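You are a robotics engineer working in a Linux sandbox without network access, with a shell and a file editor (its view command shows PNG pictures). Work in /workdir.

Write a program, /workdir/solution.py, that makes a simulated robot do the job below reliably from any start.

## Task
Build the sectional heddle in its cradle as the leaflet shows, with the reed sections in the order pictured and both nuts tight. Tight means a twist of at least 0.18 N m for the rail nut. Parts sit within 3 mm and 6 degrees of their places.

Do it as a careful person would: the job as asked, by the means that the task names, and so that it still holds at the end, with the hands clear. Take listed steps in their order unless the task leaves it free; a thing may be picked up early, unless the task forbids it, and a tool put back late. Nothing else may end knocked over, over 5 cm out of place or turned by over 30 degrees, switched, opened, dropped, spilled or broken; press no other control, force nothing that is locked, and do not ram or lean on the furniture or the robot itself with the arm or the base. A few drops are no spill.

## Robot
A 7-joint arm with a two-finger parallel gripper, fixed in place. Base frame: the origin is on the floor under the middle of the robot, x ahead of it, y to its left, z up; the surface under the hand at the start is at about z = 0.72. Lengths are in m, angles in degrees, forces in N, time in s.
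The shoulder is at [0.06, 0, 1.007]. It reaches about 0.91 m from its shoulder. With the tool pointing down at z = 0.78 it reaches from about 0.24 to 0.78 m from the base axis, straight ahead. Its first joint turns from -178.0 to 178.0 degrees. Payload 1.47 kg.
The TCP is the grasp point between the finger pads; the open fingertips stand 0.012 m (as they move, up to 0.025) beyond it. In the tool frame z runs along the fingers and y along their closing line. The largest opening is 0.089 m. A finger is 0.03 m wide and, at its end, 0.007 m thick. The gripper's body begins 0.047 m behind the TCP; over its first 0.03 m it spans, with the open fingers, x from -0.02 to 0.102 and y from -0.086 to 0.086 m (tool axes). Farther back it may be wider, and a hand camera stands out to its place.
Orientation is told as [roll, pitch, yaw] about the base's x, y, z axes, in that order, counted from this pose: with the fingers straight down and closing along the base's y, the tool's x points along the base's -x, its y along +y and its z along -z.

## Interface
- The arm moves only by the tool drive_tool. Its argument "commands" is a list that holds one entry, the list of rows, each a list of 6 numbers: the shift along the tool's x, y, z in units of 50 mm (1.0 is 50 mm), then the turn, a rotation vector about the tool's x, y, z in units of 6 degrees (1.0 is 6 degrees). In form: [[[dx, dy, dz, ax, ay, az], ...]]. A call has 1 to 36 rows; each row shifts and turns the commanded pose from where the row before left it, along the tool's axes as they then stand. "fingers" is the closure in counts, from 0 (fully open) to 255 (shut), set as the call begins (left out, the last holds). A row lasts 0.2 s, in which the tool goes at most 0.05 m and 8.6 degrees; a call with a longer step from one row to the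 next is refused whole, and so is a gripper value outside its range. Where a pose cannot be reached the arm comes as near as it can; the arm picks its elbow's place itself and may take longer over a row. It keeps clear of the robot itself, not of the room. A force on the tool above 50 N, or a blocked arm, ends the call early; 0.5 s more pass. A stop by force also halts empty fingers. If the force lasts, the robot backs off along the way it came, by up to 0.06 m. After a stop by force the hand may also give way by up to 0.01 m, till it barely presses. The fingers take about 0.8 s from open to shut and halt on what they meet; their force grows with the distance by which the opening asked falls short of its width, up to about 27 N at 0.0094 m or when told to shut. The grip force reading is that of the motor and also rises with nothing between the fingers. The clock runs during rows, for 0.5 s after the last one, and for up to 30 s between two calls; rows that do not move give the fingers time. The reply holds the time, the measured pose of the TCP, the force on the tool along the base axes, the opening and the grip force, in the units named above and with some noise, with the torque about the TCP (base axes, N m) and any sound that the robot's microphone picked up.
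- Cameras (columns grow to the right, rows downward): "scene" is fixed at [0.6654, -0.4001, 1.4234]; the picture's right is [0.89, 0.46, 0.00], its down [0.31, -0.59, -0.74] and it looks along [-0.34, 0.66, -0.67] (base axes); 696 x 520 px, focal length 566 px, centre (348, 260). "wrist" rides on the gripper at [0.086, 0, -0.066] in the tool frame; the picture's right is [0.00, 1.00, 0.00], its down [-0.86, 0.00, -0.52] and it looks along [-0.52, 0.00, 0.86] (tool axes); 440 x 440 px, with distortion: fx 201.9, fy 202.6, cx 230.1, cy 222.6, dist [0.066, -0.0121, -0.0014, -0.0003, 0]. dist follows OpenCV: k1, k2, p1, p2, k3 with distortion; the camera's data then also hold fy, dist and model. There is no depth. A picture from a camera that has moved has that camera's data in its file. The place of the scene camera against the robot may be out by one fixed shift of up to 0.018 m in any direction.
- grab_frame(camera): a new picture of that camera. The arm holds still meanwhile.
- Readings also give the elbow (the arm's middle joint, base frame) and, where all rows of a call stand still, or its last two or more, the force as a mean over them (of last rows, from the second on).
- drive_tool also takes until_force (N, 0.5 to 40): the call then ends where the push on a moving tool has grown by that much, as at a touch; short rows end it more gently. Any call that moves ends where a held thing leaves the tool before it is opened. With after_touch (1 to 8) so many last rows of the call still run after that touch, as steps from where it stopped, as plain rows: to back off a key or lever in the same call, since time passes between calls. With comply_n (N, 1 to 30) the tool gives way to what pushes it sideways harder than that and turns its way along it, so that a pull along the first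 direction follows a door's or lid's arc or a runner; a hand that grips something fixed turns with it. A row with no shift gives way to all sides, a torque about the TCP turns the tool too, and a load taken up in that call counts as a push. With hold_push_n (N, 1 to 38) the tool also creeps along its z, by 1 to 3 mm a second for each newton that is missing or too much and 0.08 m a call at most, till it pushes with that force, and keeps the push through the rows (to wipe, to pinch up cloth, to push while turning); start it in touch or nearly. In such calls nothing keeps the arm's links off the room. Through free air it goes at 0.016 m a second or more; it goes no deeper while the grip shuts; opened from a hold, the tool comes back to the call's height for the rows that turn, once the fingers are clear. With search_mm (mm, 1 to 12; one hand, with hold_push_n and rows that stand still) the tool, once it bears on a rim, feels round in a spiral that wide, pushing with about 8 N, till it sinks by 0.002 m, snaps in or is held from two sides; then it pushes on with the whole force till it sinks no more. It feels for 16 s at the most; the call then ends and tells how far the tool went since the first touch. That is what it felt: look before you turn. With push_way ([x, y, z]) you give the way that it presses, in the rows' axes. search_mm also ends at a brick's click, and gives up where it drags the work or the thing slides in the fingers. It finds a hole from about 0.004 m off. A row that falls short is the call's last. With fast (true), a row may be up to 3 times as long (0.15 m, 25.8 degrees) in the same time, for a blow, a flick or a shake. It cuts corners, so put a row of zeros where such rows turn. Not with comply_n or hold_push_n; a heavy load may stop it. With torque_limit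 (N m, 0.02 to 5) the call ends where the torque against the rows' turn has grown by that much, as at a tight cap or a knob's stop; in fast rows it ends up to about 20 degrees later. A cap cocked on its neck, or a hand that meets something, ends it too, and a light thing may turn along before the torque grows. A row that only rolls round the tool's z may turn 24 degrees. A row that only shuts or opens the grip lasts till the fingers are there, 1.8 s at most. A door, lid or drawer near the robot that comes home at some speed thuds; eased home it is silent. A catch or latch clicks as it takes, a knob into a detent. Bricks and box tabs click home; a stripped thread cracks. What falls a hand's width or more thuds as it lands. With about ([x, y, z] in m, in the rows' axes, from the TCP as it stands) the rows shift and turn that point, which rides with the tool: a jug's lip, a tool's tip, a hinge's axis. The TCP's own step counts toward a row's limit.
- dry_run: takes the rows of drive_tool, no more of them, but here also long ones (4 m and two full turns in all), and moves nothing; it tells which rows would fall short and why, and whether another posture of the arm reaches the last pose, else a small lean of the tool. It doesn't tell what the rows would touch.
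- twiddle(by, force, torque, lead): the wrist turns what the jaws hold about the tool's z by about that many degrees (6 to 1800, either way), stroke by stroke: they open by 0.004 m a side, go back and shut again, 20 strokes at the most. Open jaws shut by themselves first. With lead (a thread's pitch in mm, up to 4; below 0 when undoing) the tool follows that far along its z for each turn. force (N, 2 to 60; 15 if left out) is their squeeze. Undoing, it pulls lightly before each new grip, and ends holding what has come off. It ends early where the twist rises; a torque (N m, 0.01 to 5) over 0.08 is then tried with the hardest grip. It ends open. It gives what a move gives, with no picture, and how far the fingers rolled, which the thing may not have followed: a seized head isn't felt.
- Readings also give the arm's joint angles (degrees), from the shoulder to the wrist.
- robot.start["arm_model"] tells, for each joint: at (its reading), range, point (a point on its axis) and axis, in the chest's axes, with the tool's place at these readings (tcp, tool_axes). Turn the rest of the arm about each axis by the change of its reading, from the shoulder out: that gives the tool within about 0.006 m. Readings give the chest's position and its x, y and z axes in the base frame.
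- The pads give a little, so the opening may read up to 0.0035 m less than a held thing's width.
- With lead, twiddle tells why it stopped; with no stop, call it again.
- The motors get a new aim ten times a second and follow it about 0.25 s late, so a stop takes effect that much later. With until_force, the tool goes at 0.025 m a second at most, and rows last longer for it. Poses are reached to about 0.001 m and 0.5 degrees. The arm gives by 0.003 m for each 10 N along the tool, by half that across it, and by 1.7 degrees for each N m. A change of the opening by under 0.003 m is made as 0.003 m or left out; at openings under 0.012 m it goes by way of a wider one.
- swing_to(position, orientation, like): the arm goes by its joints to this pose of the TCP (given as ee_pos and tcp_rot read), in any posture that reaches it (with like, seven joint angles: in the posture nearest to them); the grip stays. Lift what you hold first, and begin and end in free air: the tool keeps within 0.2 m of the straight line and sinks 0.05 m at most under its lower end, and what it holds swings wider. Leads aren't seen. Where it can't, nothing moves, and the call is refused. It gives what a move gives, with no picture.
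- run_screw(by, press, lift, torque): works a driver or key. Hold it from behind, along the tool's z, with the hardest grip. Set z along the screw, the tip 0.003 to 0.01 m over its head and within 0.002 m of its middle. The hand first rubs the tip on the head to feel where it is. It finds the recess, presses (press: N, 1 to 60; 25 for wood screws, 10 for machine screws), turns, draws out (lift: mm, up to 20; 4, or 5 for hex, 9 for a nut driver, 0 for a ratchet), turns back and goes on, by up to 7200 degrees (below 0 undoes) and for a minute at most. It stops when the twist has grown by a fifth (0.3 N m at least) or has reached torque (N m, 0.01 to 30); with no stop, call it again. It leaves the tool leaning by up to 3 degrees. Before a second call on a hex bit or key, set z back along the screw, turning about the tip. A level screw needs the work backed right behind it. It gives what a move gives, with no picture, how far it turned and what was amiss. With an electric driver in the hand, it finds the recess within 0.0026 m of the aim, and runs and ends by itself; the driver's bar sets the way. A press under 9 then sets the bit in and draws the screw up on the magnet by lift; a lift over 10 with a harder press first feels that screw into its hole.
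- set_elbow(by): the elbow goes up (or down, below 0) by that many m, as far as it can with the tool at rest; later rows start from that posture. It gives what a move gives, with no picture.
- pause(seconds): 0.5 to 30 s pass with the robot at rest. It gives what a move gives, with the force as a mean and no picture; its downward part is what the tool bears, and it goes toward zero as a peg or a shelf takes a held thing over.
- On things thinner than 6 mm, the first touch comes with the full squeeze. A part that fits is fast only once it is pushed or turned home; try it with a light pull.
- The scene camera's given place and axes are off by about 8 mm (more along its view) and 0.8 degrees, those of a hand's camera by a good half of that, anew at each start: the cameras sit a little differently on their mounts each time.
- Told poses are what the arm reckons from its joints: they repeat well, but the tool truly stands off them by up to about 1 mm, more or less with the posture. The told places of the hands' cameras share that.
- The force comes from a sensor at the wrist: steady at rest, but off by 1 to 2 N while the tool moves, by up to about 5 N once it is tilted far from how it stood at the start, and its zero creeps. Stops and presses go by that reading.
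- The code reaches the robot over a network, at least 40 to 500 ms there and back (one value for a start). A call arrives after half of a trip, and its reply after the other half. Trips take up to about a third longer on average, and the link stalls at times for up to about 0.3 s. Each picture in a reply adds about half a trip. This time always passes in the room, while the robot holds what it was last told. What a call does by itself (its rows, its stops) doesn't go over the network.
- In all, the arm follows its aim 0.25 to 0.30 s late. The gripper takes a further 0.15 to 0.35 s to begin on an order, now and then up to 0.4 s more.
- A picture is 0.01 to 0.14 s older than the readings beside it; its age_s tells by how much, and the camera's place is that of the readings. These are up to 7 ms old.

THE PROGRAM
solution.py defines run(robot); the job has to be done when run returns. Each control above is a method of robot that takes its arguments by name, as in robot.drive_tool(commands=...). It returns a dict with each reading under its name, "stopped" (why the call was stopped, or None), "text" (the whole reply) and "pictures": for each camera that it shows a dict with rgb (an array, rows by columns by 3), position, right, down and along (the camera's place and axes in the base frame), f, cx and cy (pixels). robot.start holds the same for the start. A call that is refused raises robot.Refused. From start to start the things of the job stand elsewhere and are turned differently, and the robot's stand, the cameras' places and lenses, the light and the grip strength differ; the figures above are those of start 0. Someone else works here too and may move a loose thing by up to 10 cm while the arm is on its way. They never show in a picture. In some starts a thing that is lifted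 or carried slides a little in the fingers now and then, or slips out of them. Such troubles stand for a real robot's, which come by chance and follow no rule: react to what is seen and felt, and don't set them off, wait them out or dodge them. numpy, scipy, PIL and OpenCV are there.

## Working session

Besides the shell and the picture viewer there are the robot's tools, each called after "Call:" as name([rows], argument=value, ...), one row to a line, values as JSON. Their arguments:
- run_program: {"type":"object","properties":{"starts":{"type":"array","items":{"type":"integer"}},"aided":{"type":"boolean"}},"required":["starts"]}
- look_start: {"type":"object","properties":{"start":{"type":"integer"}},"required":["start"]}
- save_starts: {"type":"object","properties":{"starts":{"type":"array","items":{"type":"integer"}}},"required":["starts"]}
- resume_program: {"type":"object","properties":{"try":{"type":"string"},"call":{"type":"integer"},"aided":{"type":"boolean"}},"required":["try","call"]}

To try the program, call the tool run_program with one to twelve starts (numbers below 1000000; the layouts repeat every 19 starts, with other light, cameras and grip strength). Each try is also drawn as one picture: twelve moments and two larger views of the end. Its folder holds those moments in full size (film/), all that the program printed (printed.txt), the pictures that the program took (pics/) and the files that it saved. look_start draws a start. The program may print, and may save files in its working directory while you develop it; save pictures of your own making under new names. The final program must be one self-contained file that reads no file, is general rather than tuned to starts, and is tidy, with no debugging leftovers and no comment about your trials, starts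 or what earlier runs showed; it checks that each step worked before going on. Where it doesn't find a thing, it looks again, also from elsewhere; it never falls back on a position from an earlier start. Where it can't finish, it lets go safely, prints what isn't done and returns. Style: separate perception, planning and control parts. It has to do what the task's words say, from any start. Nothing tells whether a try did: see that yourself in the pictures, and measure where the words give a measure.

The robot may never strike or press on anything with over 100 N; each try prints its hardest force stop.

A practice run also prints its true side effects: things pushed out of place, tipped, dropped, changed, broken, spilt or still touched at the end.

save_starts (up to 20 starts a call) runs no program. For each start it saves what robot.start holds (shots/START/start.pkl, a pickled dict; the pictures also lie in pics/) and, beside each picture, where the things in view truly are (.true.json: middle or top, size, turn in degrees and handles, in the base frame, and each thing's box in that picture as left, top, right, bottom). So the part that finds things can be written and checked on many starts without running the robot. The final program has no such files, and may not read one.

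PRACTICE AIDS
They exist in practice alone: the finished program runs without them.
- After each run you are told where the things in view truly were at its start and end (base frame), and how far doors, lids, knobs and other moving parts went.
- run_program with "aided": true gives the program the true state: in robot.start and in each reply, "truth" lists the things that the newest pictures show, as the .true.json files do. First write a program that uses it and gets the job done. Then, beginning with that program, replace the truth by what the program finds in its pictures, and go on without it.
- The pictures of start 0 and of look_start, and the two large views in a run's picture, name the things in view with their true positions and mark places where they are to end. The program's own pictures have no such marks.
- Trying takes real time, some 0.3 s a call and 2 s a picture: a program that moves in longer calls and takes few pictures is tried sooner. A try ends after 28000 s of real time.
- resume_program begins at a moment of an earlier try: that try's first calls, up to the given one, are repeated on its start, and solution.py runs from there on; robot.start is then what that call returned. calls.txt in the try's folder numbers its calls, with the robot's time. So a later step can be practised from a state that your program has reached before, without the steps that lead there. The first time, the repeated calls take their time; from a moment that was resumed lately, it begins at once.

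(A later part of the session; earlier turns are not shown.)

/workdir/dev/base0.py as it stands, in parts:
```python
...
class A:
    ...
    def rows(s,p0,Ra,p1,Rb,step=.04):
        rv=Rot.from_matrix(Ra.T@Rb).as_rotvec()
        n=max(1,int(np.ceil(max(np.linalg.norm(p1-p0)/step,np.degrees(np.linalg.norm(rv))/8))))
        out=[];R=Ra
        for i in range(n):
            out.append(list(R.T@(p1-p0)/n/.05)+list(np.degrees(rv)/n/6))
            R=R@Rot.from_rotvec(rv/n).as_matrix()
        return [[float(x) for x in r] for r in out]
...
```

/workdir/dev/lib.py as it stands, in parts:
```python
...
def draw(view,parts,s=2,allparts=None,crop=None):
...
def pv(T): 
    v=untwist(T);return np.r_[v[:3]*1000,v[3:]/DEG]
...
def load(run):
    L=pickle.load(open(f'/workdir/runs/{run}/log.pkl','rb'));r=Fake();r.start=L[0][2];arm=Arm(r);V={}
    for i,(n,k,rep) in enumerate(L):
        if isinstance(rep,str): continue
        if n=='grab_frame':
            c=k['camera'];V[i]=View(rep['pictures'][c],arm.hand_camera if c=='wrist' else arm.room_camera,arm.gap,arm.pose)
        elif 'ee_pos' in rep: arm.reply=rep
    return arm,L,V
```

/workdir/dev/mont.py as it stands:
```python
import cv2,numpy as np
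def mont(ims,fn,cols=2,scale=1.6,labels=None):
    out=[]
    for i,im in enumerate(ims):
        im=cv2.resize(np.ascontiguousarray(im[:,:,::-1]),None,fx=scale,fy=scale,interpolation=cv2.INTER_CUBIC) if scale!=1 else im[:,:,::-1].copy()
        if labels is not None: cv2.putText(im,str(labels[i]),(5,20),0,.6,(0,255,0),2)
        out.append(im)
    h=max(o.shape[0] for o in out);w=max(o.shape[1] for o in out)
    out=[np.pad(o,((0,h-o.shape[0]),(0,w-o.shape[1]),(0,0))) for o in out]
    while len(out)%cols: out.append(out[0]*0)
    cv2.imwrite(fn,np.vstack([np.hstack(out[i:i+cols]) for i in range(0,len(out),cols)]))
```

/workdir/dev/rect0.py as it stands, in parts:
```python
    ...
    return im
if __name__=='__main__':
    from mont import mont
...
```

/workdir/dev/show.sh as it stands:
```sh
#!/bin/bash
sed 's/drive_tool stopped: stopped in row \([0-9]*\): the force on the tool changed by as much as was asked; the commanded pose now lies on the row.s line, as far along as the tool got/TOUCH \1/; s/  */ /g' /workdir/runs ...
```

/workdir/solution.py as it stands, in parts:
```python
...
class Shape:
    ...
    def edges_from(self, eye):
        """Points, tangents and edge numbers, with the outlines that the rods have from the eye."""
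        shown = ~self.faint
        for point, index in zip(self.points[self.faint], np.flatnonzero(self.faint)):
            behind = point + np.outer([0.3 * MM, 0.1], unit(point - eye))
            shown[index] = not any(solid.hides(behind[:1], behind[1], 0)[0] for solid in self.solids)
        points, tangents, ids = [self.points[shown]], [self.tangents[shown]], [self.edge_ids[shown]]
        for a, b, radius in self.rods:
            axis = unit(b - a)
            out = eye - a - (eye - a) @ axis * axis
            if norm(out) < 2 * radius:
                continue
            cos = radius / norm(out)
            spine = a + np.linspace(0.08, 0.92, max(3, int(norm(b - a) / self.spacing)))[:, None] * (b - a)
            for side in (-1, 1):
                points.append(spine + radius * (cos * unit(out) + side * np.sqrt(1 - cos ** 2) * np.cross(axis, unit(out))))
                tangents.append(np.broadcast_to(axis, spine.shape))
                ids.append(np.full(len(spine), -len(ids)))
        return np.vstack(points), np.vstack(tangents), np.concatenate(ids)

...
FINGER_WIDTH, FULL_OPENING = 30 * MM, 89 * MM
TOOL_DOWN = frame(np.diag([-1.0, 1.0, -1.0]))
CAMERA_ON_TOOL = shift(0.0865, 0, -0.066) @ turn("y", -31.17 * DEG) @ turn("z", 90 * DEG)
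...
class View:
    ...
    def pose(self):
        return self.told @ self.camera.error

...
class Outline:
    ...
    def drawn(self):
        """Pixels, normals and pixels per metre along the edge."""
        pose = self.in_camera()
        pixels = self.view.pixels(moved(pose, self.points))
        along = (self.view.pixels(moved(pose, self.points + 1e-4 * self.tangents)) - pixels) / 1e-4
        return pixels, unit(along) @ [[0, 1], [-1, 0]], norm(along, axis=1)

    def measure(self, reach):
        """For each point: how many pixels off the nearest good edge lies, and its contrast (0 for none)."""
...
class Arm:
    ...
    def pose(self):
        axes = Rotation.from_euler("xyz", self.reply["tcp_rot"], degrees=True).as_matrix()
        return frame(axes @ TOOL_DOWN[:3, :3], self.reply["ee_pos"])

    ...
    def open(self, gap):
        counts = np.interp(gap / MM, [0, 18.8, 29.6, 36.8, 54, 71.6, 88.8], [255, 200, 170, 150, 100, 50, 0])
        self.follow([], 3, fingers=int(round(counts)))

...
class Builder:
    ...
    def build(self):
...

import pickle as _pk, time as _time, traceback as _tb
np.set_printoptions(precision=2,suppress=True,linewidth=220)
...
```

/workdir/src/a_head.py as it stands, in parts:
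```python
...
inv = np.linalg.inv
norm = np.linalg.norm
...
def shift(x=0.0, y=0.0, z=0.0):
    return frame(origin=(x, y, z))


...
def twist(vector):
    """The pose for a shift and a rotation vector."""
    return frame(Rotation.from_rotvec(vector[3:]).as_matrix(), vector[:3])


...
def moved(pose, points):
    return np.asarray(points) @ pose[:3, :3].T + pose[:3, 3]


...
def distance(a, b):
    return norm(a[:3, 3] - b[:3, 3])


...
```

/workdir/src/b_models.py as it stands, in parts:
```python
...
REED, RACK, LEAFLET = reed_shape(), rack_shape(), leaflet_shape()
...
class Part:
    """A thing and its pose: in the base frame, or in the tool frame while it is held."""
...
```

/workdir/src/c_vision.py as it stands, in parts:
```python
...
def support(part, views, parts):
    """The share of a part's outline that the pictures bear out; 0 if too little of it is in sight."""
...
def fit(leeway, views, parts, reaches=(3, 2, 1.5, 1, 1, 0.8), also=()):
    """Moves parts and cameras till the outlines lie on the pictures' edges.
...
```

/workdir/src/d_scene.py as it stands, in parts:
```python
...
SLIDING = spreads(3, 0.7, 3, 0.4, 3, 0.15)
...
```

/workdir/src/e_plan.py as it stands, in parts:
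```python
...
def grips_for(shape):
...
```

View /workdir/runs/010_start3/film.png

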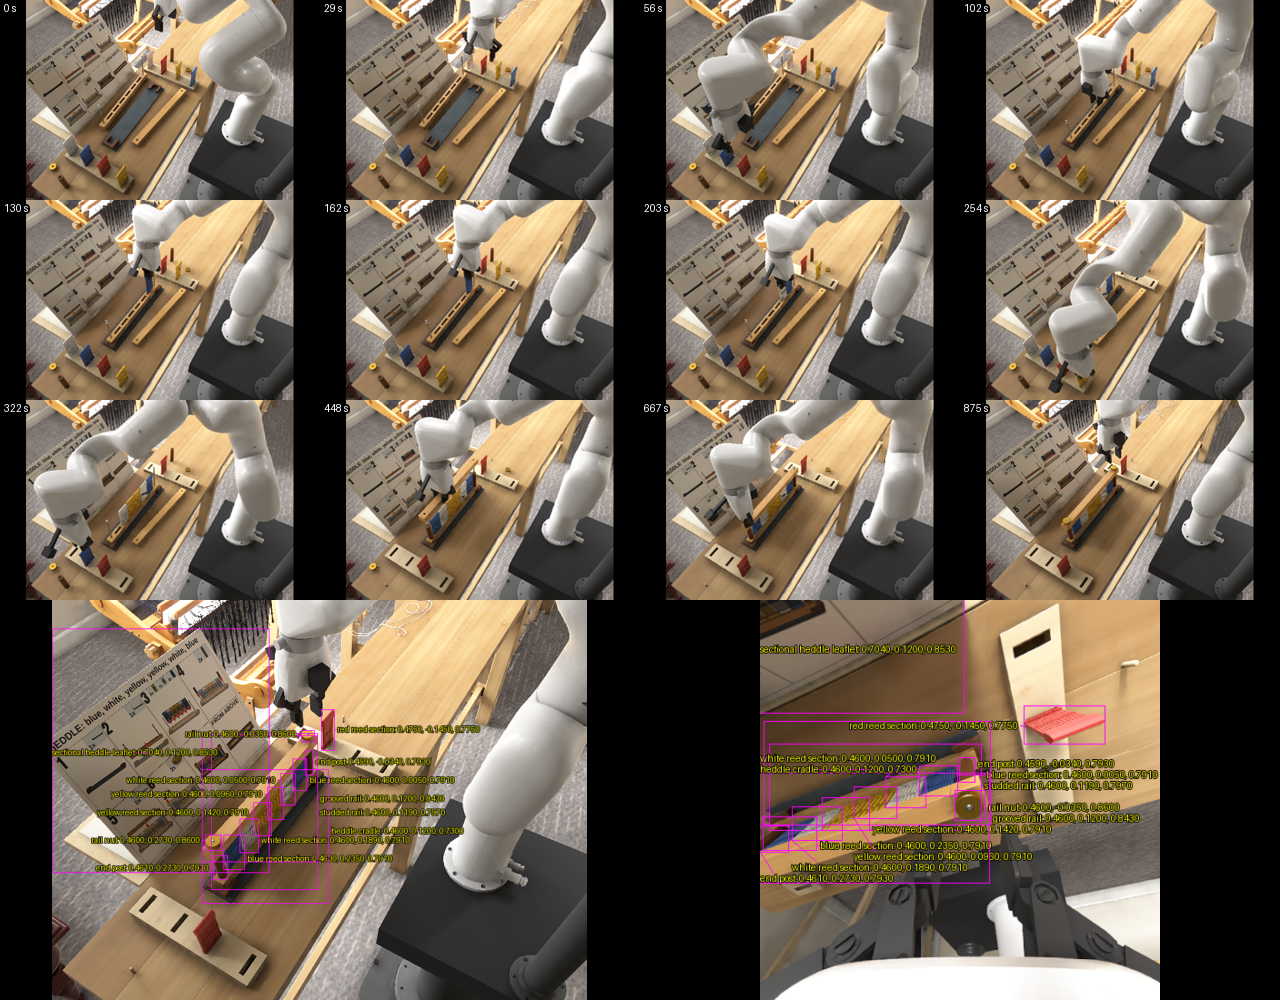

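```bash
cd /workdir; dev/show.sh 010_start3 | cut -c1-230 | sed -n '1,4p;150,400p' | grep -v "^\['time" ; dev/show.sh 010_start3 | head -150 | grep -v "confirm\|miss" | cut -c1-150
```

```text
[-2.37 0.93 -2.9 0.02 0.36 0.17]
[('cradle', 0, 0), ('studded rail', 42, 79), ('grooved rail', 46, -100), ('blue reed', -265, 15), ('blue reed', 265, -135), ('red reed', 265, 15), ('white reed', -265, 90), ('yellow reed', -265, -135), ('red reed', -265, -60), ('y
studded rail 55.9 28
 grip 3 0.0 [20. 0. 31.42]
 [215] TOUCH 6 F=[-0.1, -1.2, 0.9]
 left [ 0.25 0.17 -2.07 -0.36 -0.58 -0.44] [-0.1 -1.2 0.9] [0.15, -0.02, 0.0]
 confirm blue reed 0.86 [ 0.97 0.89 1.8 0.33 -1.01 -0.24]
post 352.1 220
 grip -179 0.0 [ 0. 0. 77.49]
 confirm post 0.97 [ 0.05 -0.09 -0.27 0.01 -0.01 -0. ]
 closed 0.0179 [-0.15 0.55 0.43 -0.15 -0.01 -0.3 ]
 confirm post 0.93 [-0.34 0.15 -0. -0.32 0. 0. ]
 confirm post 0.91 [ 0.44 0.19 -0. 0.15 -0.45 -0. ]
 confirm studded rail 0.86 [-0.44 0.41 0.03 -0. 0. -0.18]
 confirm post 0.75 [ 0.16 -0.14 -0. -0.07 -0.09 -0. ]
 miss [ 0.88 -1.06 0.75 -0.14 -0.39 0.13]
 miss [-0.03 0.84 -0.35 -0.14 -0.38 0.13]
 miss [-0.45 -0.64 -0.36 -0.13 -0.37 0.13]
 miss [ 0.51 -0.27 0.57 -0.13 -0.4 0.12]
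 [239] TOUCH 25 F=[-0.3, -1.2, 1.5]
 left [-0.23 0.42 -1.64 -0.17 -0.39 0.13] [-0.3 -1.2 1.5] [0.15, 0.03, 0.01]
 confirm post 0.92 [-0.42 0.58 -0.57 -0.32 -0.25 0. ]
post 391.1 244
 grip -179 0.0 [ 0. 0. 77.49]
 confirm post 0.84 [ 0.02 -0.42 -0.38 0.01 0. -0.02]
 closed 0.0179 [-0.11 -0.15 0.23 0.28 0. -0.37]
 confirm post 0.84 [ 0.06 -0.29 -0. 0.06 -0.13 0. ]
 confirm post 0.93 [ 0.24 0.05 -0. 0.07 -0.13 0. ]
 confirm studded rail 0.93 [-0.28 -0.37 0.08 -0. -0. 0.02]
 confirm post 0.95 [-0.05 0.05 -0. 0.02 0.06 -0. ]
 miss [ 0.6 1.25 -0.02 0.14 0.03 -0.36]
 miss [ 0.3 -0.04 0.09 0.14 0.03 -0.36]
 [259] TOUCH 25 F=[1.4, -1.8, 0.8]
 left [-0.18 -0.14 -1.79 0.24 0.01 -0.36] [ 1.4 -1.8 0.8] [0.24, 0.07, 0.0]
 confirm post 0.88 [-0.4 -0.61 -0.75 0.3 -0.37 0. ]
grooved rail 428.3 264
 grip 174 0.0 [62. 0. 29.42]
 confirm grooved rail 0.99 [ 0.14 0.12 0.17 -0. -0.02 0.02]
 closed 0.0258 [ 0.34 -0.13 0.35 -0.22 0.22 0.27]
 confirm grooved rail 0.8 [-0.08 0.37 -0. -0.05 0.06 -0.18]
 confirm grooved rail 0.83 [-0.27 -0.06 -0. 0.01 0.08 -0.03]
 confirm studded rail 0.0 [-0. 0. 0. 0. -0. -0.]
 confirm grooved rail 0.76 [-0.01 0.16 0. -0.03 0.09 -0.09]
 miss [-0.24 -0.33 0.95 0.14 -0.03 -0.02]
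 [277] TOUCH 10 F=[-0.1, -1.4, 0.9]
 left [-0.69 -0.02 -1.59 0.1 -0.13 -0.03] [-0.1 -1.4 0.9] [0.21, 0.03, 0.0]
 confirm grooved rail 0.96 [-0.71 0.5 -1.15 0.17 0.29 -0.01]
nut 459.0 282
 grip -179 0.0 [ 0. 0. 27.42]
 confirm nut 0.84 [ 0.1 0.09 -0.31 0. 0. 0. ]
 closed 0.0255 [ 0.32 0.41 -0.12 -0.15 -0.09 0.03]
 confirm nut 0.92 [ 0.31 0.26 -0. -0.01 0.79 0. ]
 confirm nut 0.91 [ 0.02 0. -0. 0.01 0.56 0. ]
 confirm studded rail 0.89 [-0.82 0.3 -0. -0. -0. -0.13]
 confirm nut 0.89 [-0.16 -0.08 -0. 0.02 0.35 -0. ]
 miss [-0.3 -1.54 0.42 -0.11 0.44 0.19]
 miss [ 0.07 0.23 0.09 -0.13 0.45 0.19]
 [297] TOUCH 4 F=[-0.1, -4.6, -3.5]
 left [-0.02 1.09 10.31 -0.03 0.51 0.19] [-0.1 -4.6 -3.5] [0.23, 0.04, 0.0]
 left [ 1.25 -0.87 6.99 -3.97 1.22 149.28] [ 0.2 -1. 1. ] [0.15, 0.0, 0.02]
 left [ 1.84 -0.15 3.96 -4.61 2.04 148.63] [-0.1 -1.6 1.2] [0.26, -0.05, 0.01]
 [303] twiddle stopped: the twist at the wrist rose to the torque asked for F=[-0.2, -1.3, 0.6]
 left [ 1.51 -0.37 3.88 -0.42 1.3 -24.71] [-0.2 -1.3 0.6] [0.21, -0.05, 0.01]
 confirm nut 0.75 [ 0.14 0.18 0.09 -1.03 -0.4 -0. ]
nut 670.9 308
 grip 166 0.0 [ 0. 0. 27.42]
 confirm nut 0.93 [ 0.61 -0.42 -0.41 0. 0. 0. ]
 closed 0.0258 [-0.72 0.53 0.47 0.13 0.13 -0.2 ]
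 confirm nut 0.92 [ 0.1 0.32 -0.01 -0.02 0.92 0. ]
 confirm nut 0.89 [ 0.02 -0.06 -0. 0.02 0.63 -0. ]
 confirm studded rail 0.0 [ 0. 0. 0. -0. 0. -0.]
 confirm nut 0.86 [-0.03 0.05 -0. 0.04 0.18 0. ]
 miss [ 0.12 -0.09 -1.17 -0.11 0.24 0.1 ]
 [321] TOUCH 3 F=[0.0, -1.1, 1.0]
 left [ 0.52 0.27 10.33 -0.13 0.24 0.09] [ 0. -1.1 1. ] [0.19, -0.02, 0.02]
 left [ 1.35 -1.09 7.8 -2.77 0.51 109.71] [-0.2 -1.4 0.9] [0.22, -0.06, 0.02]
 left [ 0.38 -1.37 4.97 -2.81 1.17 109.3 ] [-0.3 -1.1 1. ] [0.16, -0.07, 0.02]
 [327] twiddle stopped: the twist at the wrist rose to the torque asked for F=[0.0, -1.5, 1.4]
 left [ 2.28 0.92 4.34 1.83 -0.29 -110.97] [ 0. -1.5 1.4] [0.23, -0.02, 0.01]
 confirm nut 0.91 [ 1.43 -0.35 -2.32 2.6 0.04 -0.01]
cpu 20.383165855 calls 332
[-2.37 0.93 -2.9 0.02 0.36 0.17]
[('cradle', 0, 0), ('studded rail', 42, 79), ('grooved rail', 46, -100), ('blue reed', -265, 15), ('blue reed', 265, -135), ('red reed', 265, 15), ('w
studded rail 55.9 28
 grip 3 0.0 [20. 0. 31.42]
 closed 0.0258 [ 0.06 0.32 0.85 0.22 -0.06 -0. ]
 [41] TOUCH 5 F=[-0.4, 0.0, -2.3]
 left [-0.2 0.42 0.56 -0.38 0.1 -0.09] [-0.4 0. -2.3] [-0.04, -0.05, 0.0]
blue reed 99.9 46
 grip -180 0.0 [ 0. 0. 109.16]
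 closed 0.008 [-1. -0.05 0.29 0.24 -0.05 -0.21]
 [62] TOUCH 3 F=[-0.6, -0.2, 0.2]
 left [ 0.23 0.52 14.74 -0.05 -0. -0.41] [-0.6 -0.2 0.2] [0.03, -0.15, 0.02]
 [76] TOUCH 3 F=[-0.1, -0.4, 0.2]
 left [ 0.14 1.18 14.5 0. -0.17 -0.37] [-0.1 -0.4 0.2] [0.05, -0.05, 0.0]
 [82] TOUCH 3 F=[-1.3, 0.1, 0.0]
 left [-0.15 2. 14.38 -0.35 -0.07 -0.37] [-1.3 0.1 0. ] [-0.03, -0.01, 0.02]
 [88] TOUCH 3 F=[-0.4, -0.5, -0.3]
 left [-0.24 -1.93 14.32 -0.05 0.26 -0.36] [-0.4 -0.5 -0.3] [0.06, -0.04, 0.01]
 [94] TOUCH 3 F=[0.0, -0.1, -0.7]
 left [ 1.61 1.35 13.54 0.08 0.21 -0.34] [ 0. -0.1 -0.7] [0.01, 0.01, 0.0]
 [100] TOUCH 6 F=[-0.6, -0.5, 0.2]
 left [-1.33 -1.19 -0.67 -0.13 -0.04 -0.33] [-0.6 -0.5 0.2] [0.05, -0.04, 0.01]
white reed 168.9 105
 grip -180 0.0 [ 0. 0. 109.16]
 closed 0.008 [ 0.13 0.55 0.37 0.24 0.1 -0.08]
 [121] TOUCH 6 F=[-0.2, 0.2, 0.6]
 left [-0.25 0.91 4.1 0.25 0.05 -0.25] [-0.2 0.2 0.6] [0.15, -0.07, 0.02]
 [123] TOUCH 3 F=[-0.5, -0.2, 1.1]
 left [-0.32 0.96 4.05 0.05 -0.19 -0.32] [-0.5 -0.2 1.1] [0.1, 0.02, 0.01]
 [125] TOUCH 3 F=[-0.6, -0.6, 0.5]
 left [-0.31 2.92 3.75 0.13 -0.39 -0.12] [-0.6 -0.6 0.5] [0.1, 0.12, 0.04]
 [127] TOUCH 3 F=[-2.5, -0.5, 0.8]
 left [-0.36 4.35 3.78 -0.2 -0.41 -0.1 ] [-2.5 -0.5 0.8] [0.08, 0.22, 0.06]
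yellow reed 208.2 132
 grip -180 0.0 [ 0. 0. 109.16]
 closed 0.008 [0.35 0.33 0.48 0.06 0. 0.04]
 [146] TOUCH 6 F=[-0.1, -0.6, 1.0]
 left [ 0.06 0.18 -1.54 -0.17 -0.23 0.03] [-0.1 -0.6 1. ] [0.09, -0.04, 0.0]
yellow reed 241.4 151
 grip 179 0.0 [ 0. 0. 109.16]
 closed 0.008 [ 0.31 -0.24 -0.24 -0.03 -0. -0.21]
 [169] TOUCH 6 F=[0.0, -0.5, 0.9]
 left [-0.14 0.09 -1.1 0.15 -0.35 -0.23] [ 0. -0.5 0.9] [0.11, -0.08, 0.01]
white reed 278.5 174
 grip 180 0.0 [ 0. 0. 109.16]
 closed 0.008 [-0.26 -0.22 0.3 0.09 -0.03 0.15]
 [194] TOUCH 6 F=[0.5, -0.6, 1.1]
 left [-0.15 0.52 -1.05 0.21 0.03 -0.3 ] [ 0.5 -0.6 1.1] [0.09, -0.08, 0.0]
blue reed 316.5 199
 grip -180 0.0 [ 0. 0. 109.16]
 closed 0.008 [-0.36 0.1 0.35 0.09 0.17 -0.16]
 [215] TOUCH 6 F=[-0.1, -1.2, 0.9]
```

```bash
cd /workdir; cat > dev/t_slide.py <<'EOF'
from lib import *
run=sys.argv[1];a,b=int(sys.argv[2]),int(sys.argv[3])
arm,L,V=load(run)
first=True
for i in range(a,b):
    n,k,r=L[i]
    if i in V and 'truth' in r:
        tool=V[i].tool
        T=r['truth']; T=T['things'] if isinstance(T,dict) else T
        if first: print(T[0]); first=False
        t=min(T,key=lambda t:norm(np.array(t['centre'])-tool[:3,3])+(1 if len(sys.argv)>4 and sys.argv[4] not in t['name'] else 0))
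        print(i,t['name'],moved(inv(tool),t['centre'])*1000,{k:v for k,v in t.items() if k not in('name','centre','box','size')}, round(tool[2,3],4))
    elif n!='grab_frame': print(i,n,len(k.get('commands',[[]])[0]),{a:b for a,b in k.items() if a!='commands'},r['time'],r['finger_gap'],r['grip_force'])
EOF
python3 dev/t_slide.py 010_start3 47 66 blue; python3 dev/t_slide.py 010_start3 106 124 white
```

```text
47 drive_tool 31 {} 108.9 0.0228 0.0
{'name': 'studded rail', 'centre': [0.46, 0.12, 0.797], 'size': [0.34, 0.026, 0.139], 'yaw': -90.0, 'tilt': 0, 'foot_top_z': [0.728, 0.867]}
48 blue reed section [ -0.47  -0.79 102.46] {'yaw': -90.0, 'tilt': 0, 'foot_top_z': [0.723, 0.827]} 0.8775
49 drive_tool 5 {} 111.0 0.0228 0.1
50 drive_tool 8 {'until_force': 6} 113.3 0.0228 0.1
51 drive_tool 5 {'fingers': 255} 115.8 0.008 27.8
52 blue reed section [ 1.36  0.33 56.94] {'yaw': -89.0, 'tilt': 0, 'foot_top_z': [0.723, 0.827]} 0.8319
53 drive_tool 9 {} 118.6 0.008 27.8
54 blue reed section [ 0.63  0.41 56.82] {'yaw': -90.0, 'tilt': 0, 'foot_top_z': [0.753, 0.857]} 0.8618
55 drive_tool 17 {} 123.0 0.008 27.8
56 blue reed section [ 1.02 -0.13 56.39] {'yaw': -90.0, 'tilt': 1, 'foot_top_z': [0.856, 0.961]} 0.9654
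57 drive_tool 20 {'until_force': 5} 128.1 0.008 28.0
58 drive_tool 4 {} 129.6 0.008 27.7
59 blue reed section [ 1.57  0.12 56.43] {'yaw': -90.0, 'tilt': 1, 'foot_top_z': [0.756, 0.861]} 0.8654
60 drive_tool 3 {} 131.2 0.008 27.7
61 blue reed section [ 0.9   0.23 57.25] {'yaw': -90.0, 'tilt': 1, 'foot_top_z': [0.757, 0.862]} 0.8663
62 drive_tool 6 {'until_force': 5} 132.8 0.008 27.5
63 blue reed section [ 1.03 -0.97 56.59] {'yaw': -90.0, 'tilt': 2, 'foot_top_z': [0.753, 0.858]} 0.8626
64 drive_tool 3 {} 134.4 0.008 28.0
65 blue reed section [ 0.97 -0.34 56.44] {'yaw': -90.0, 'tilt': 2, 'foot_top_z': [0.757, 0.862]} 0.8664
106 drive_tool 14 {} 174.1 0.022 0.0
{'name': 'studded rail', 'centre': [0.46, 0.12, 0.797], 'size': [0.34, 0.026, 0.139], 'yaw': -90.0, 'tilt': 0, 'foot_top_z': [0.728, 0.867]}
107 white reed section [  1.87   0.04 102.94] {'yaw': -90.0, 'tilt': 0, 'foot_top_z': [0.723, 0.827]} 0.8779
108 drive_tool 5 {} 176.1 0.022 0.0
109 drive_tool 8 {'until_force': 6} 178.4 0.022 0.0
110 drive_tool 5 {'fingers': 255} 180.7 0.008 27.9
111 white reed section [ 0.47  0.07 56.81] {'yaw': -90.0, 'tilt': 0, 'foot_top_z': [0.723, 0.827]} 0.8318
112 drive_tool 9 {} 183.5 0.008 28.0
113 white reed section [ 0.55  0.36 56.59] {'yaw': -90.0, 'tilt': 0, 'foot_top_z': [0.753, 0.857]} 0.8616
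114 drive_tool 17 {} 188.0 0.008 27.4
115 white reed section [ 0.18 -0.07 56.53] {'yaw': -90.0, 'tilt': 0, 'foot_top_z': [0.858, 0.962]} 0.9665
116 drive_tool 20 {'until_force': 5} 193.0 0.008 28.1
117 drive_tool 4 {} 194.5 0.008 28.0
118 white reed section [ 0.29 -0.37 61.56] {'yaw': -90.0, 'tilt': 0, 'foot_top_z': [0.753, 0.857]} 0.8666
119 drive_tool 3 {} 196.2 0.008 28.4
120 white reed section [-0.15  0.52 61.26] {'yaw': -90.0, 'tilt': 0, 'foot_top_z': [0.754, 0.858]} 0.8673
121 drive_tool 6 {'until_force': 5} 198.3 0.008 27.6
122 white reed section [ 0.71 -0.25 61.81] {'yaw': -90.0, 'tilt': 1, 'foot_top_z': [0.739, 0.843]} 0.8528
123 drive_tool 3 {'until_force': 10, 'comply_n': 2} 199.8 0.008 28.1
```

```bash
cd /workdir; dev/show.sh 010_start3 | cut -c1-130 | sed -n '15,56p'; cat > dev/t_v.py <<'EOF'
from lib import *
run=sys.argv[1]; idx=[int(a) for a in sys.argv[3:]]; crop=[int(a) for a in sys.argv[2].split(',')]
arm,L,V=load(run)
s=max(1,int(1500/len(idx)/(crop[2]-crop[0]))) if len(idx)<=4 else max(1,int(1500/4/(crop[2]-crop[0])))
ims=[cv2.resize(V[i].rgb[crop[1]:crop[3],crop[0]:crop[2]],None,fx=s,fy=s,interpolation=cv2.INTER_CUBIC) for i in idx]
while len(ims)>4 and len(ims)%4: ims.append(ims[0]*0)
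im=np.vstack([np.hstack(ims[k:k+4]) for k in range(0,len(ims),4)])
cv2.imwrite('/workdir/v/v.png',im[...,::-1])
EOF
python3 dev/t_v.py 010_start3 170,130,290,330 54 59 63 101
```

```text
blue reed 99.9 46
 grip -180 0.0 [ 0. 0. 109.16]
 confirm blue reed 0.7 [-0.48 -0.15 -0.07 0. -0. -0.19]
 closed 0.008 [-1. -0.05 0.29 0.24 -0.05 -0.21]
 confirm blue reed 0.55 [-0.2 -0.82 -0.01 -0.22 0.49 -0.03]
 confirm blue reed 0.55 [-0.17 0.61 -0. 0.29 0.13 -0.03]
 confirm studded rail 0.96 [-0.62 0.01 0.09 0. -0. -0.03]
 confirm blue reed 0.5 [-1.01 -0.02 -0. -0.02 0.31 -0.01]
 miss [-0.27 0.19 -0. 0.21 0.45 0.15]
 confirm studded rail 1.0 [ 0.26 0.19 0.27 -0. -0. 0.02]
 confirm blue reed 0.55 [ 0.08 -0.12 -0. -0.04 0.26 -0.02]
 miss [ 0.75 -0.61 -0.9 -0.09 0.02 -0.41]
 miss [ 0.06 0.28 -0.09 -0.09 0.02 -0.41]
 [62] TOUCH 3 F=[-0.6, -0.2, 0.2]
 left [ 0.23 0.52 14.74 -0.05 -0. -0.41] [-0.6 -0.2 0.2] [0.03, -0.15, 0.02]
 confirm studded rail 1.0 [-0.1 0.07 0.24 0.01 -0.01 -0.03]
 confirm blue reed 0.57 [ 0.08 -0.93 0. -0.64 -0.03 -0. ]
 miss [ 0.32 -1.08 -0.16 -0.72 0.01 -0.37]
 miss [ 0.74 -0.18 -0.3 -0.05 -0.17 -0.37]
 miss [ 0.74 -0.19 -0.3 -0.05 -0.16 -0.38]
 miss [-0.78 0.33 -0.21 -0.04 -0.16 -0.38]
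 miss [ 0.02 -0.69 0.69 -0.05 -0.16 -0.38]
 miss [ 0.41 0.86 -0.32 -0.03 -0.15 -0.38]
 [76] TOUCH 3 F=[-0.1, -0.4, 0.2]
 left [ 0.14 1.18 14.5 0. -0.17 -0.37] [-0.1 -0.4 0.2] [0.05, -0.05, 0.0]
 confirm studded rail 0.99 [-0.01 0.05 0.18 0.01 -0.01 0.06]
 confirm blue reed 0.59 [-0.18 -0.17 -0.01 -0.12 0.08 0.03]
 miss [-0.29 -1.57 -0.44 -0.19 -0.06 -0.42]
 miss [ 0.38 -0.01 0.19 -0.16 -0.08 -0.42]
 [82] TOUCH 3 F=[-1.3, 0.1, 0.0]
 left [-0.15 2. 14.38 -0.35 -0.07 -0.37] [-1.3 0.1 0. ] [-0.03, -0.01, 0.02]
 confirm studded rail 0.96 [ 0.07 0.16 0.13 0. -0. -0.02]
 confirm blue reed 0.53 [-0.09 -0.22 -0. -0.14 0.04 0.02]
 miss [-0.45 3.93 0.41 -0.04 0.26 -0.34]
 miss [-0.43 0.24 0.32 -0.06 0.26 -0.36]
 [88] TOUCH 3 F=[-0.4, -0.5, -0.3]
 left [-0.24 -1.93 14.32 -0.05 0.26 -0.36] [-0.4 -0.5 -0.3] [0.06, -0.04, 0.01]
 confirm studded rail 0.98 [ 0.29 -0.13 0.09 -0. -0. -0.01]
 confirm blue reed 0.55 [ 0.19 0.17 -0.01 0.11 -0.03 0. ]
 miss [-2. -2.64 -0.15 0.06 0.2 -0.34]
 miss [-0.06 -0.53 -0.38 0.06 0.22 -0.34]
 [94] TOUCH 3 F=[0.0, -0.1, -0.7]
```

View /workdir/v/v.png

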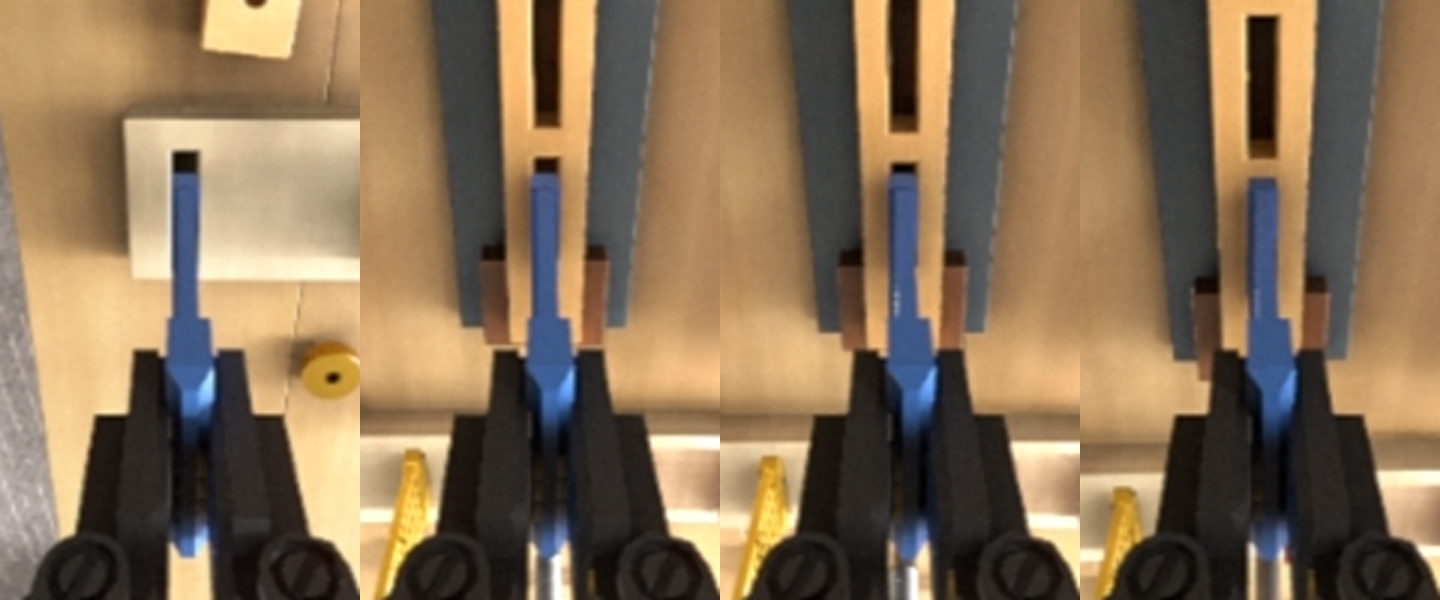

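```bash
cd /workdir; cat > dev/t_corr.py <<'EOF'
from lib import *
arm,L,V=load(sys.argv[1])
prev=None;rows=[];rows2=[]
for i,(n,k,r) in enumerate(L):
    if i in V:
        if i==28: print([k for k in r], r['text'][:600])
        P=arm.pose; C=V[i].tool@inv(P); C2=inv(P)@V[i].tool
        if prev is not None:
            d=distance(prev[1],P)
            e=pv(inv(V[i].tool)@P@prev[2])
            rows.append([i,d*1000,*e,len(L[i-1][1].get('commands',[[]])[0]),bool(L[i-1][2]['stopped'])])
        prev=C,P,C2
    elif not isinstance(r,str) and 'ee_pos' in r: arm.reply=r
R=np.array(rows)
for lo,hi in((0,5),(5,25),(25,60),(60,150),(150,900)):
    for st in (0,1):
        m=(R[:,1]>=lo)&(R[:,1]<hi)&(R[:,-1]==st)
        if m.any(): print(lo,hi,st,m.sum(),R[m,2:8].std(0),np.abs(R[m,2:8]).max(0))
EOF
python3 dev/t_corr.py 010_start3
```

```text
0 5 0 30 [0.36 0.26 0.64 0.08 0.07 0.02] [1.6  0.84 3.56 0.41 0.32 0.07]
0 5 1 10 [0.71 0.49 0.12 0.04 0.04 0.04] [2.2  1.5  0.28 0.08 0.1  0.1 ]
5 25 0 1 [0. 0. 0. 0. 0. 0.] [0.49 0.12 0.31 0.03 0.   0.01]
5 25 1 9 [0.74 0.39 1.1  0.12 0.09 0.03] [2.18 0.92 3.46 0.4  0.25 0.08]
25 60 0 38 [0.34 0.26 0.2  0.03 0.04 0.03] [1.2  0.62 0.42 0.09 0.08 0.09]
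25 60 1 1 [0. 0. 0. 0. 0. 0.] [0.68 0.05 0.14 0.03 0.   0.01]
60 150 0 10 [0.4  0.31 0.26 0.04 0.04 0.03] [1.02 0.89 0.59 0.06 0.09 0.08]
60 150 1 2 [0.01 0.02 0.18 0.04 0.01 0.  ] [0.12 0.1  0.28 0.06 0.01 0.  ]
150 900 0 29 [0.43 0.22 0.34 0.04 0.04 0.04] [1.85 0.46 1.   0.08 0.09 0.07]
```

```bash
cd /workdir; cat > dev/t_inh.py <<'EOF'
from lib import *
arm,L,V=load(sys.argv[1])
arm.hand_camera.error=twist(np.array([-2.37,0.93,-2.9,0.02,0.36,0.17])*U)
ims=[]
for i in map(int,sys.argv[2:]):
    v=V[i]
    grip=grips_for(REED)[0]
    p=Part('r',REED,inv(grip.tool)@shift(x=0));p.held=True
    fit({p:SLIDING},[v],[],reaches=(3,2,1.5,1,1,.8))
    print(i,pv(grip.tool@p.pose),support(p,[v],[]))
    ims.append(draw(v,[p],8,crop=(205,175,255,325)))
cv2.imwrite('/workdir/v/v.png',np.hstack(ims)[...,::-1])
EOF
python3 dev/t_inh.py 010_start3 54 56 59 115
```

```text
54 [ 0.19  0.32 -0.96  0.28  0.24 -0.05] 0.5872681266642689
56 [ 0.76  0.21 -1.1   0.2  -0.08 -0.03] 0.4915530446690966
59 [ 0.08  0.05 -0.63  0.1   0.16 -0.  ] 0.551213148664742
115 [ 0.7  -0.18  0.03 -0.02 -0.45  0.01] 0.5973381571256147
```

View /workdir/v/v.png

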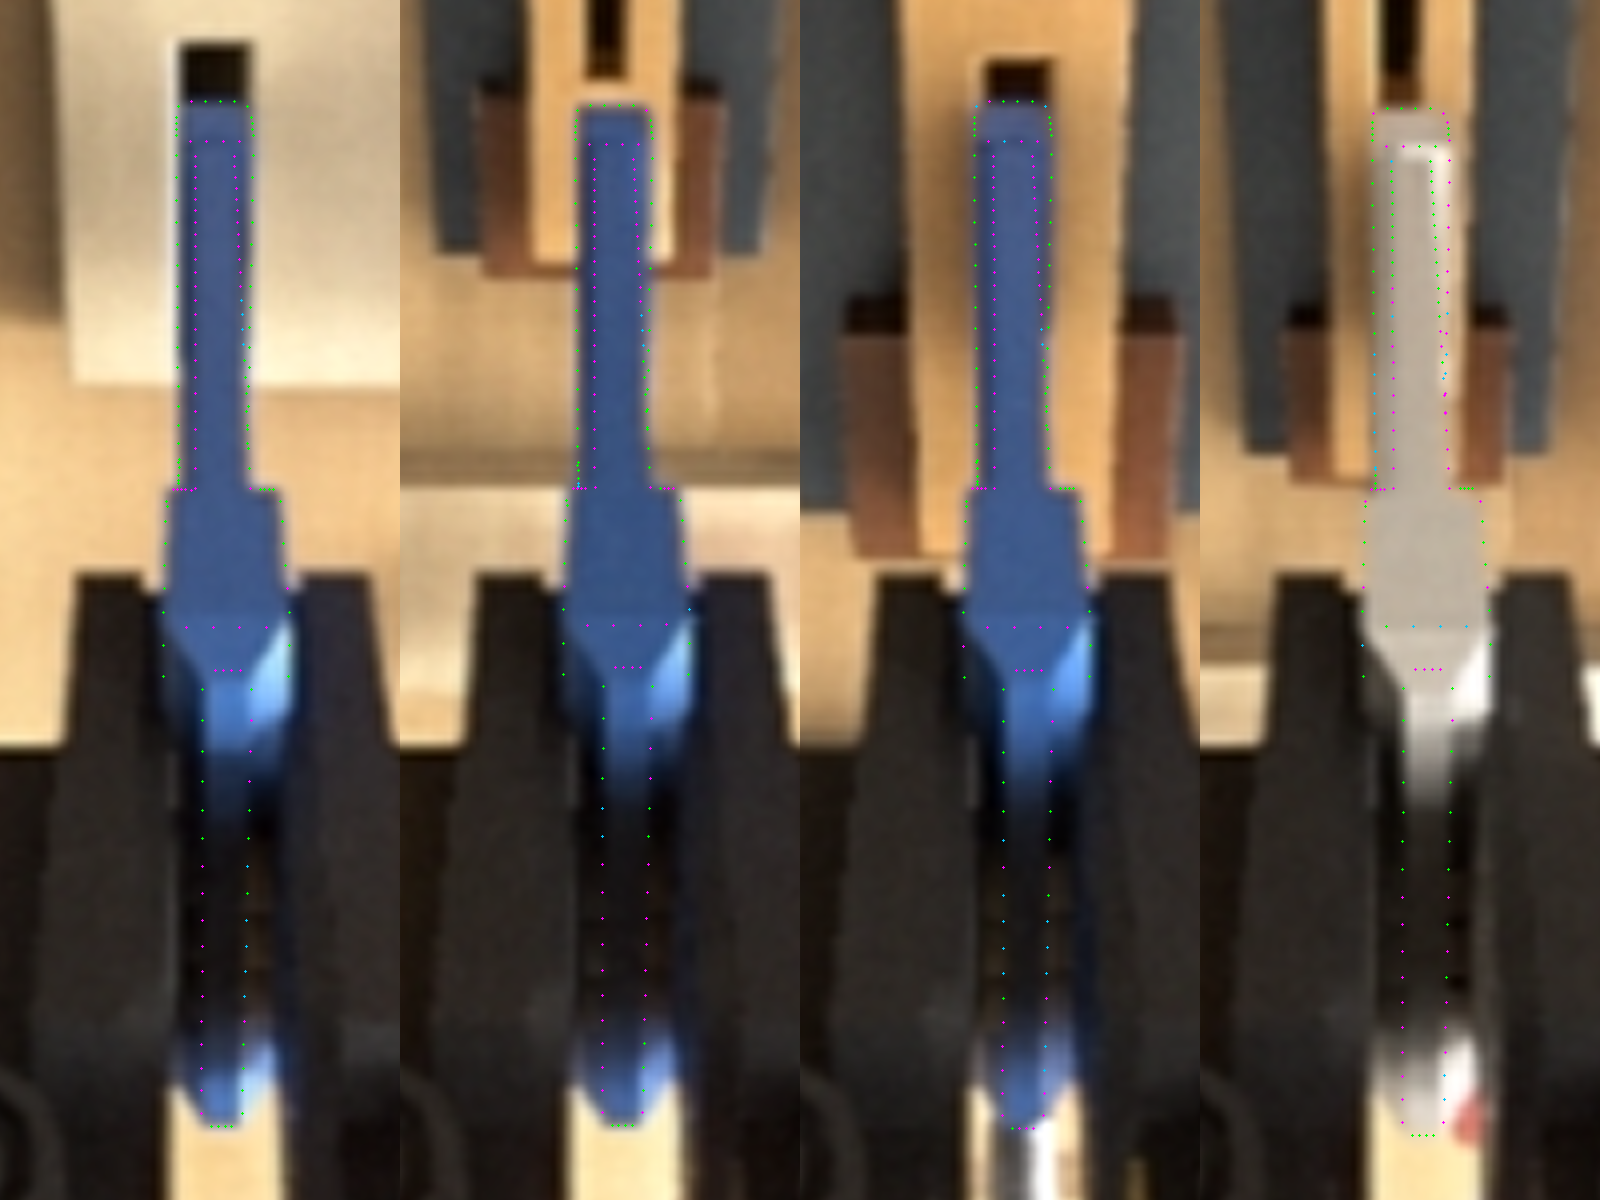

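```bash
cd /workdir; cat > dev/replay.py <<'EOF'
import pickle,sys,io,contextlib,copy,numpy as np,cv2,os
class Stop(BaseException): pass
class Replay:
    class Refused(Exception): pass
    def __init__(s,L,until,hook=None): s.L=L;s.i=0;s.start=L[0][2];s.until=until;s.log=[0];s.hook=hook
    def __getattr__(s,name):
        def call(**k):
            if s.hook: s.hook(s.i)
            s.i+=1;s.log.append(0)
            if s.i>s.until or s.i>=len(s.L): raise Stop
            n,kk,r=s.L[s.i]
            assert n==name,(s.i,n,name)
            if isinstance(r,str): raise s.Refused(r)
            return r
        return call
def replay(run,until,hook=None,src=None,quiet=True,patch=None):
    """runs the run's own solution on its log; returns (globals, builder)"""
    code=open(src or f'/workdir/runs/{run}/solution.py').read().split('import pickle as _pk')[0]
    G={'__name__':'sol'};exec(compile(code,src or f'/workdir/runs/{run}/solution.py','exec'),G)
    np.set_printoptions(precision=2,suppress=True,linewidth=220)
    L=pickle.load(open(f'/workdir/runs/{run}/log.pkl','rb'))
    r=Replay(L,until);G['REC']=r
    if patch: patch(G)
    b=G['Builder'](r)
    look=b.arm.look;b.views={}
    def look2(*a,**k):
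        v=look(*a,**k);b.views[r.i]=v;return v
    b.arm.look=look2
    r.hook=(lambda i:hook(i,b,G)) if hook else None
    try:
        with contextlib.redirect_stdout(io.StringIO() if quiet else sys.stdout): b.build()
    except Stop: pass
    return G,b
def draw(G,view,parts,s=2,allparts=None,crop=None):
    im=cv2.resize(view.rgb,None,fx=s,fy=s,interpolation=cv2.INTER_CUBIC)
    for p in parts:
        for o in G['outlines'](p,[view],allparts or parts):
            px,n,_=o.drawn();off,c=o.measure(1.)
            for q,f,k,w in zip(px,off,c,o.weights):
                col=(0,255,0) if abs(f)<.5 and k>2 else (0,200,255) if abs(f)<1 and k>2 else (255,0,255)
                cv2.circle(im,tuple(((q+.5)*s-.5).round().astype(int).tolist()),2 if s>5 else 1 if s>2 else 0,col,-1)
    if crop is not None: im=im[crop[1]*s:crop[3]*s,crop[0]*s:crop[2]*s]
    return im
EOF
cat > dev/t_rp.py <<'EOF'
from replay import *
run=sys.argv[1];crop=[int(a) for a in sys.argv[2].split(',')];idx=[int(a) for a in sys.argv[3:]];ims=[]
s=max(1,min(int(1500/min(len(idx),4)/(crop[2]-crop[0])),int(1100/(crop[3]-crop[1]))))
def hook(i,b,G):
    if i in idx:
        ims.append(draw(G,b.views[i],b.bench.parts,s,crop=crop))
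        if b.held: print(i,b.held.name,G['untwist'](b.held.pose@G['TOOL_DOWN'])/G['spreads'](1,1,1,1,1,1),file=sys.stderr)
replay(run,max(idx),hook)
while len(ims)>4 and len(ims)%4: ims.append(ims[0]*0)
cv2.imwrite('/workdir/v/v.png',np.vstack([np.hstack(ims[k:k+4]) for k in range(0,len(ims),4)])[...,::-1])
EOF
python3 dev/t_rp.py 010_start3 205,150,255,260 56 61 63
```

```text
56 blue reed [  2.48   0.29 108.87  -0.3    0.98   0.28]
61 blue reed [  2.41   0.17 108.88  -0.26   1.24   0.3 ]
63 blue reed [  2.41   0.17 108.88  -0.26   1.24   0.3 ]
```

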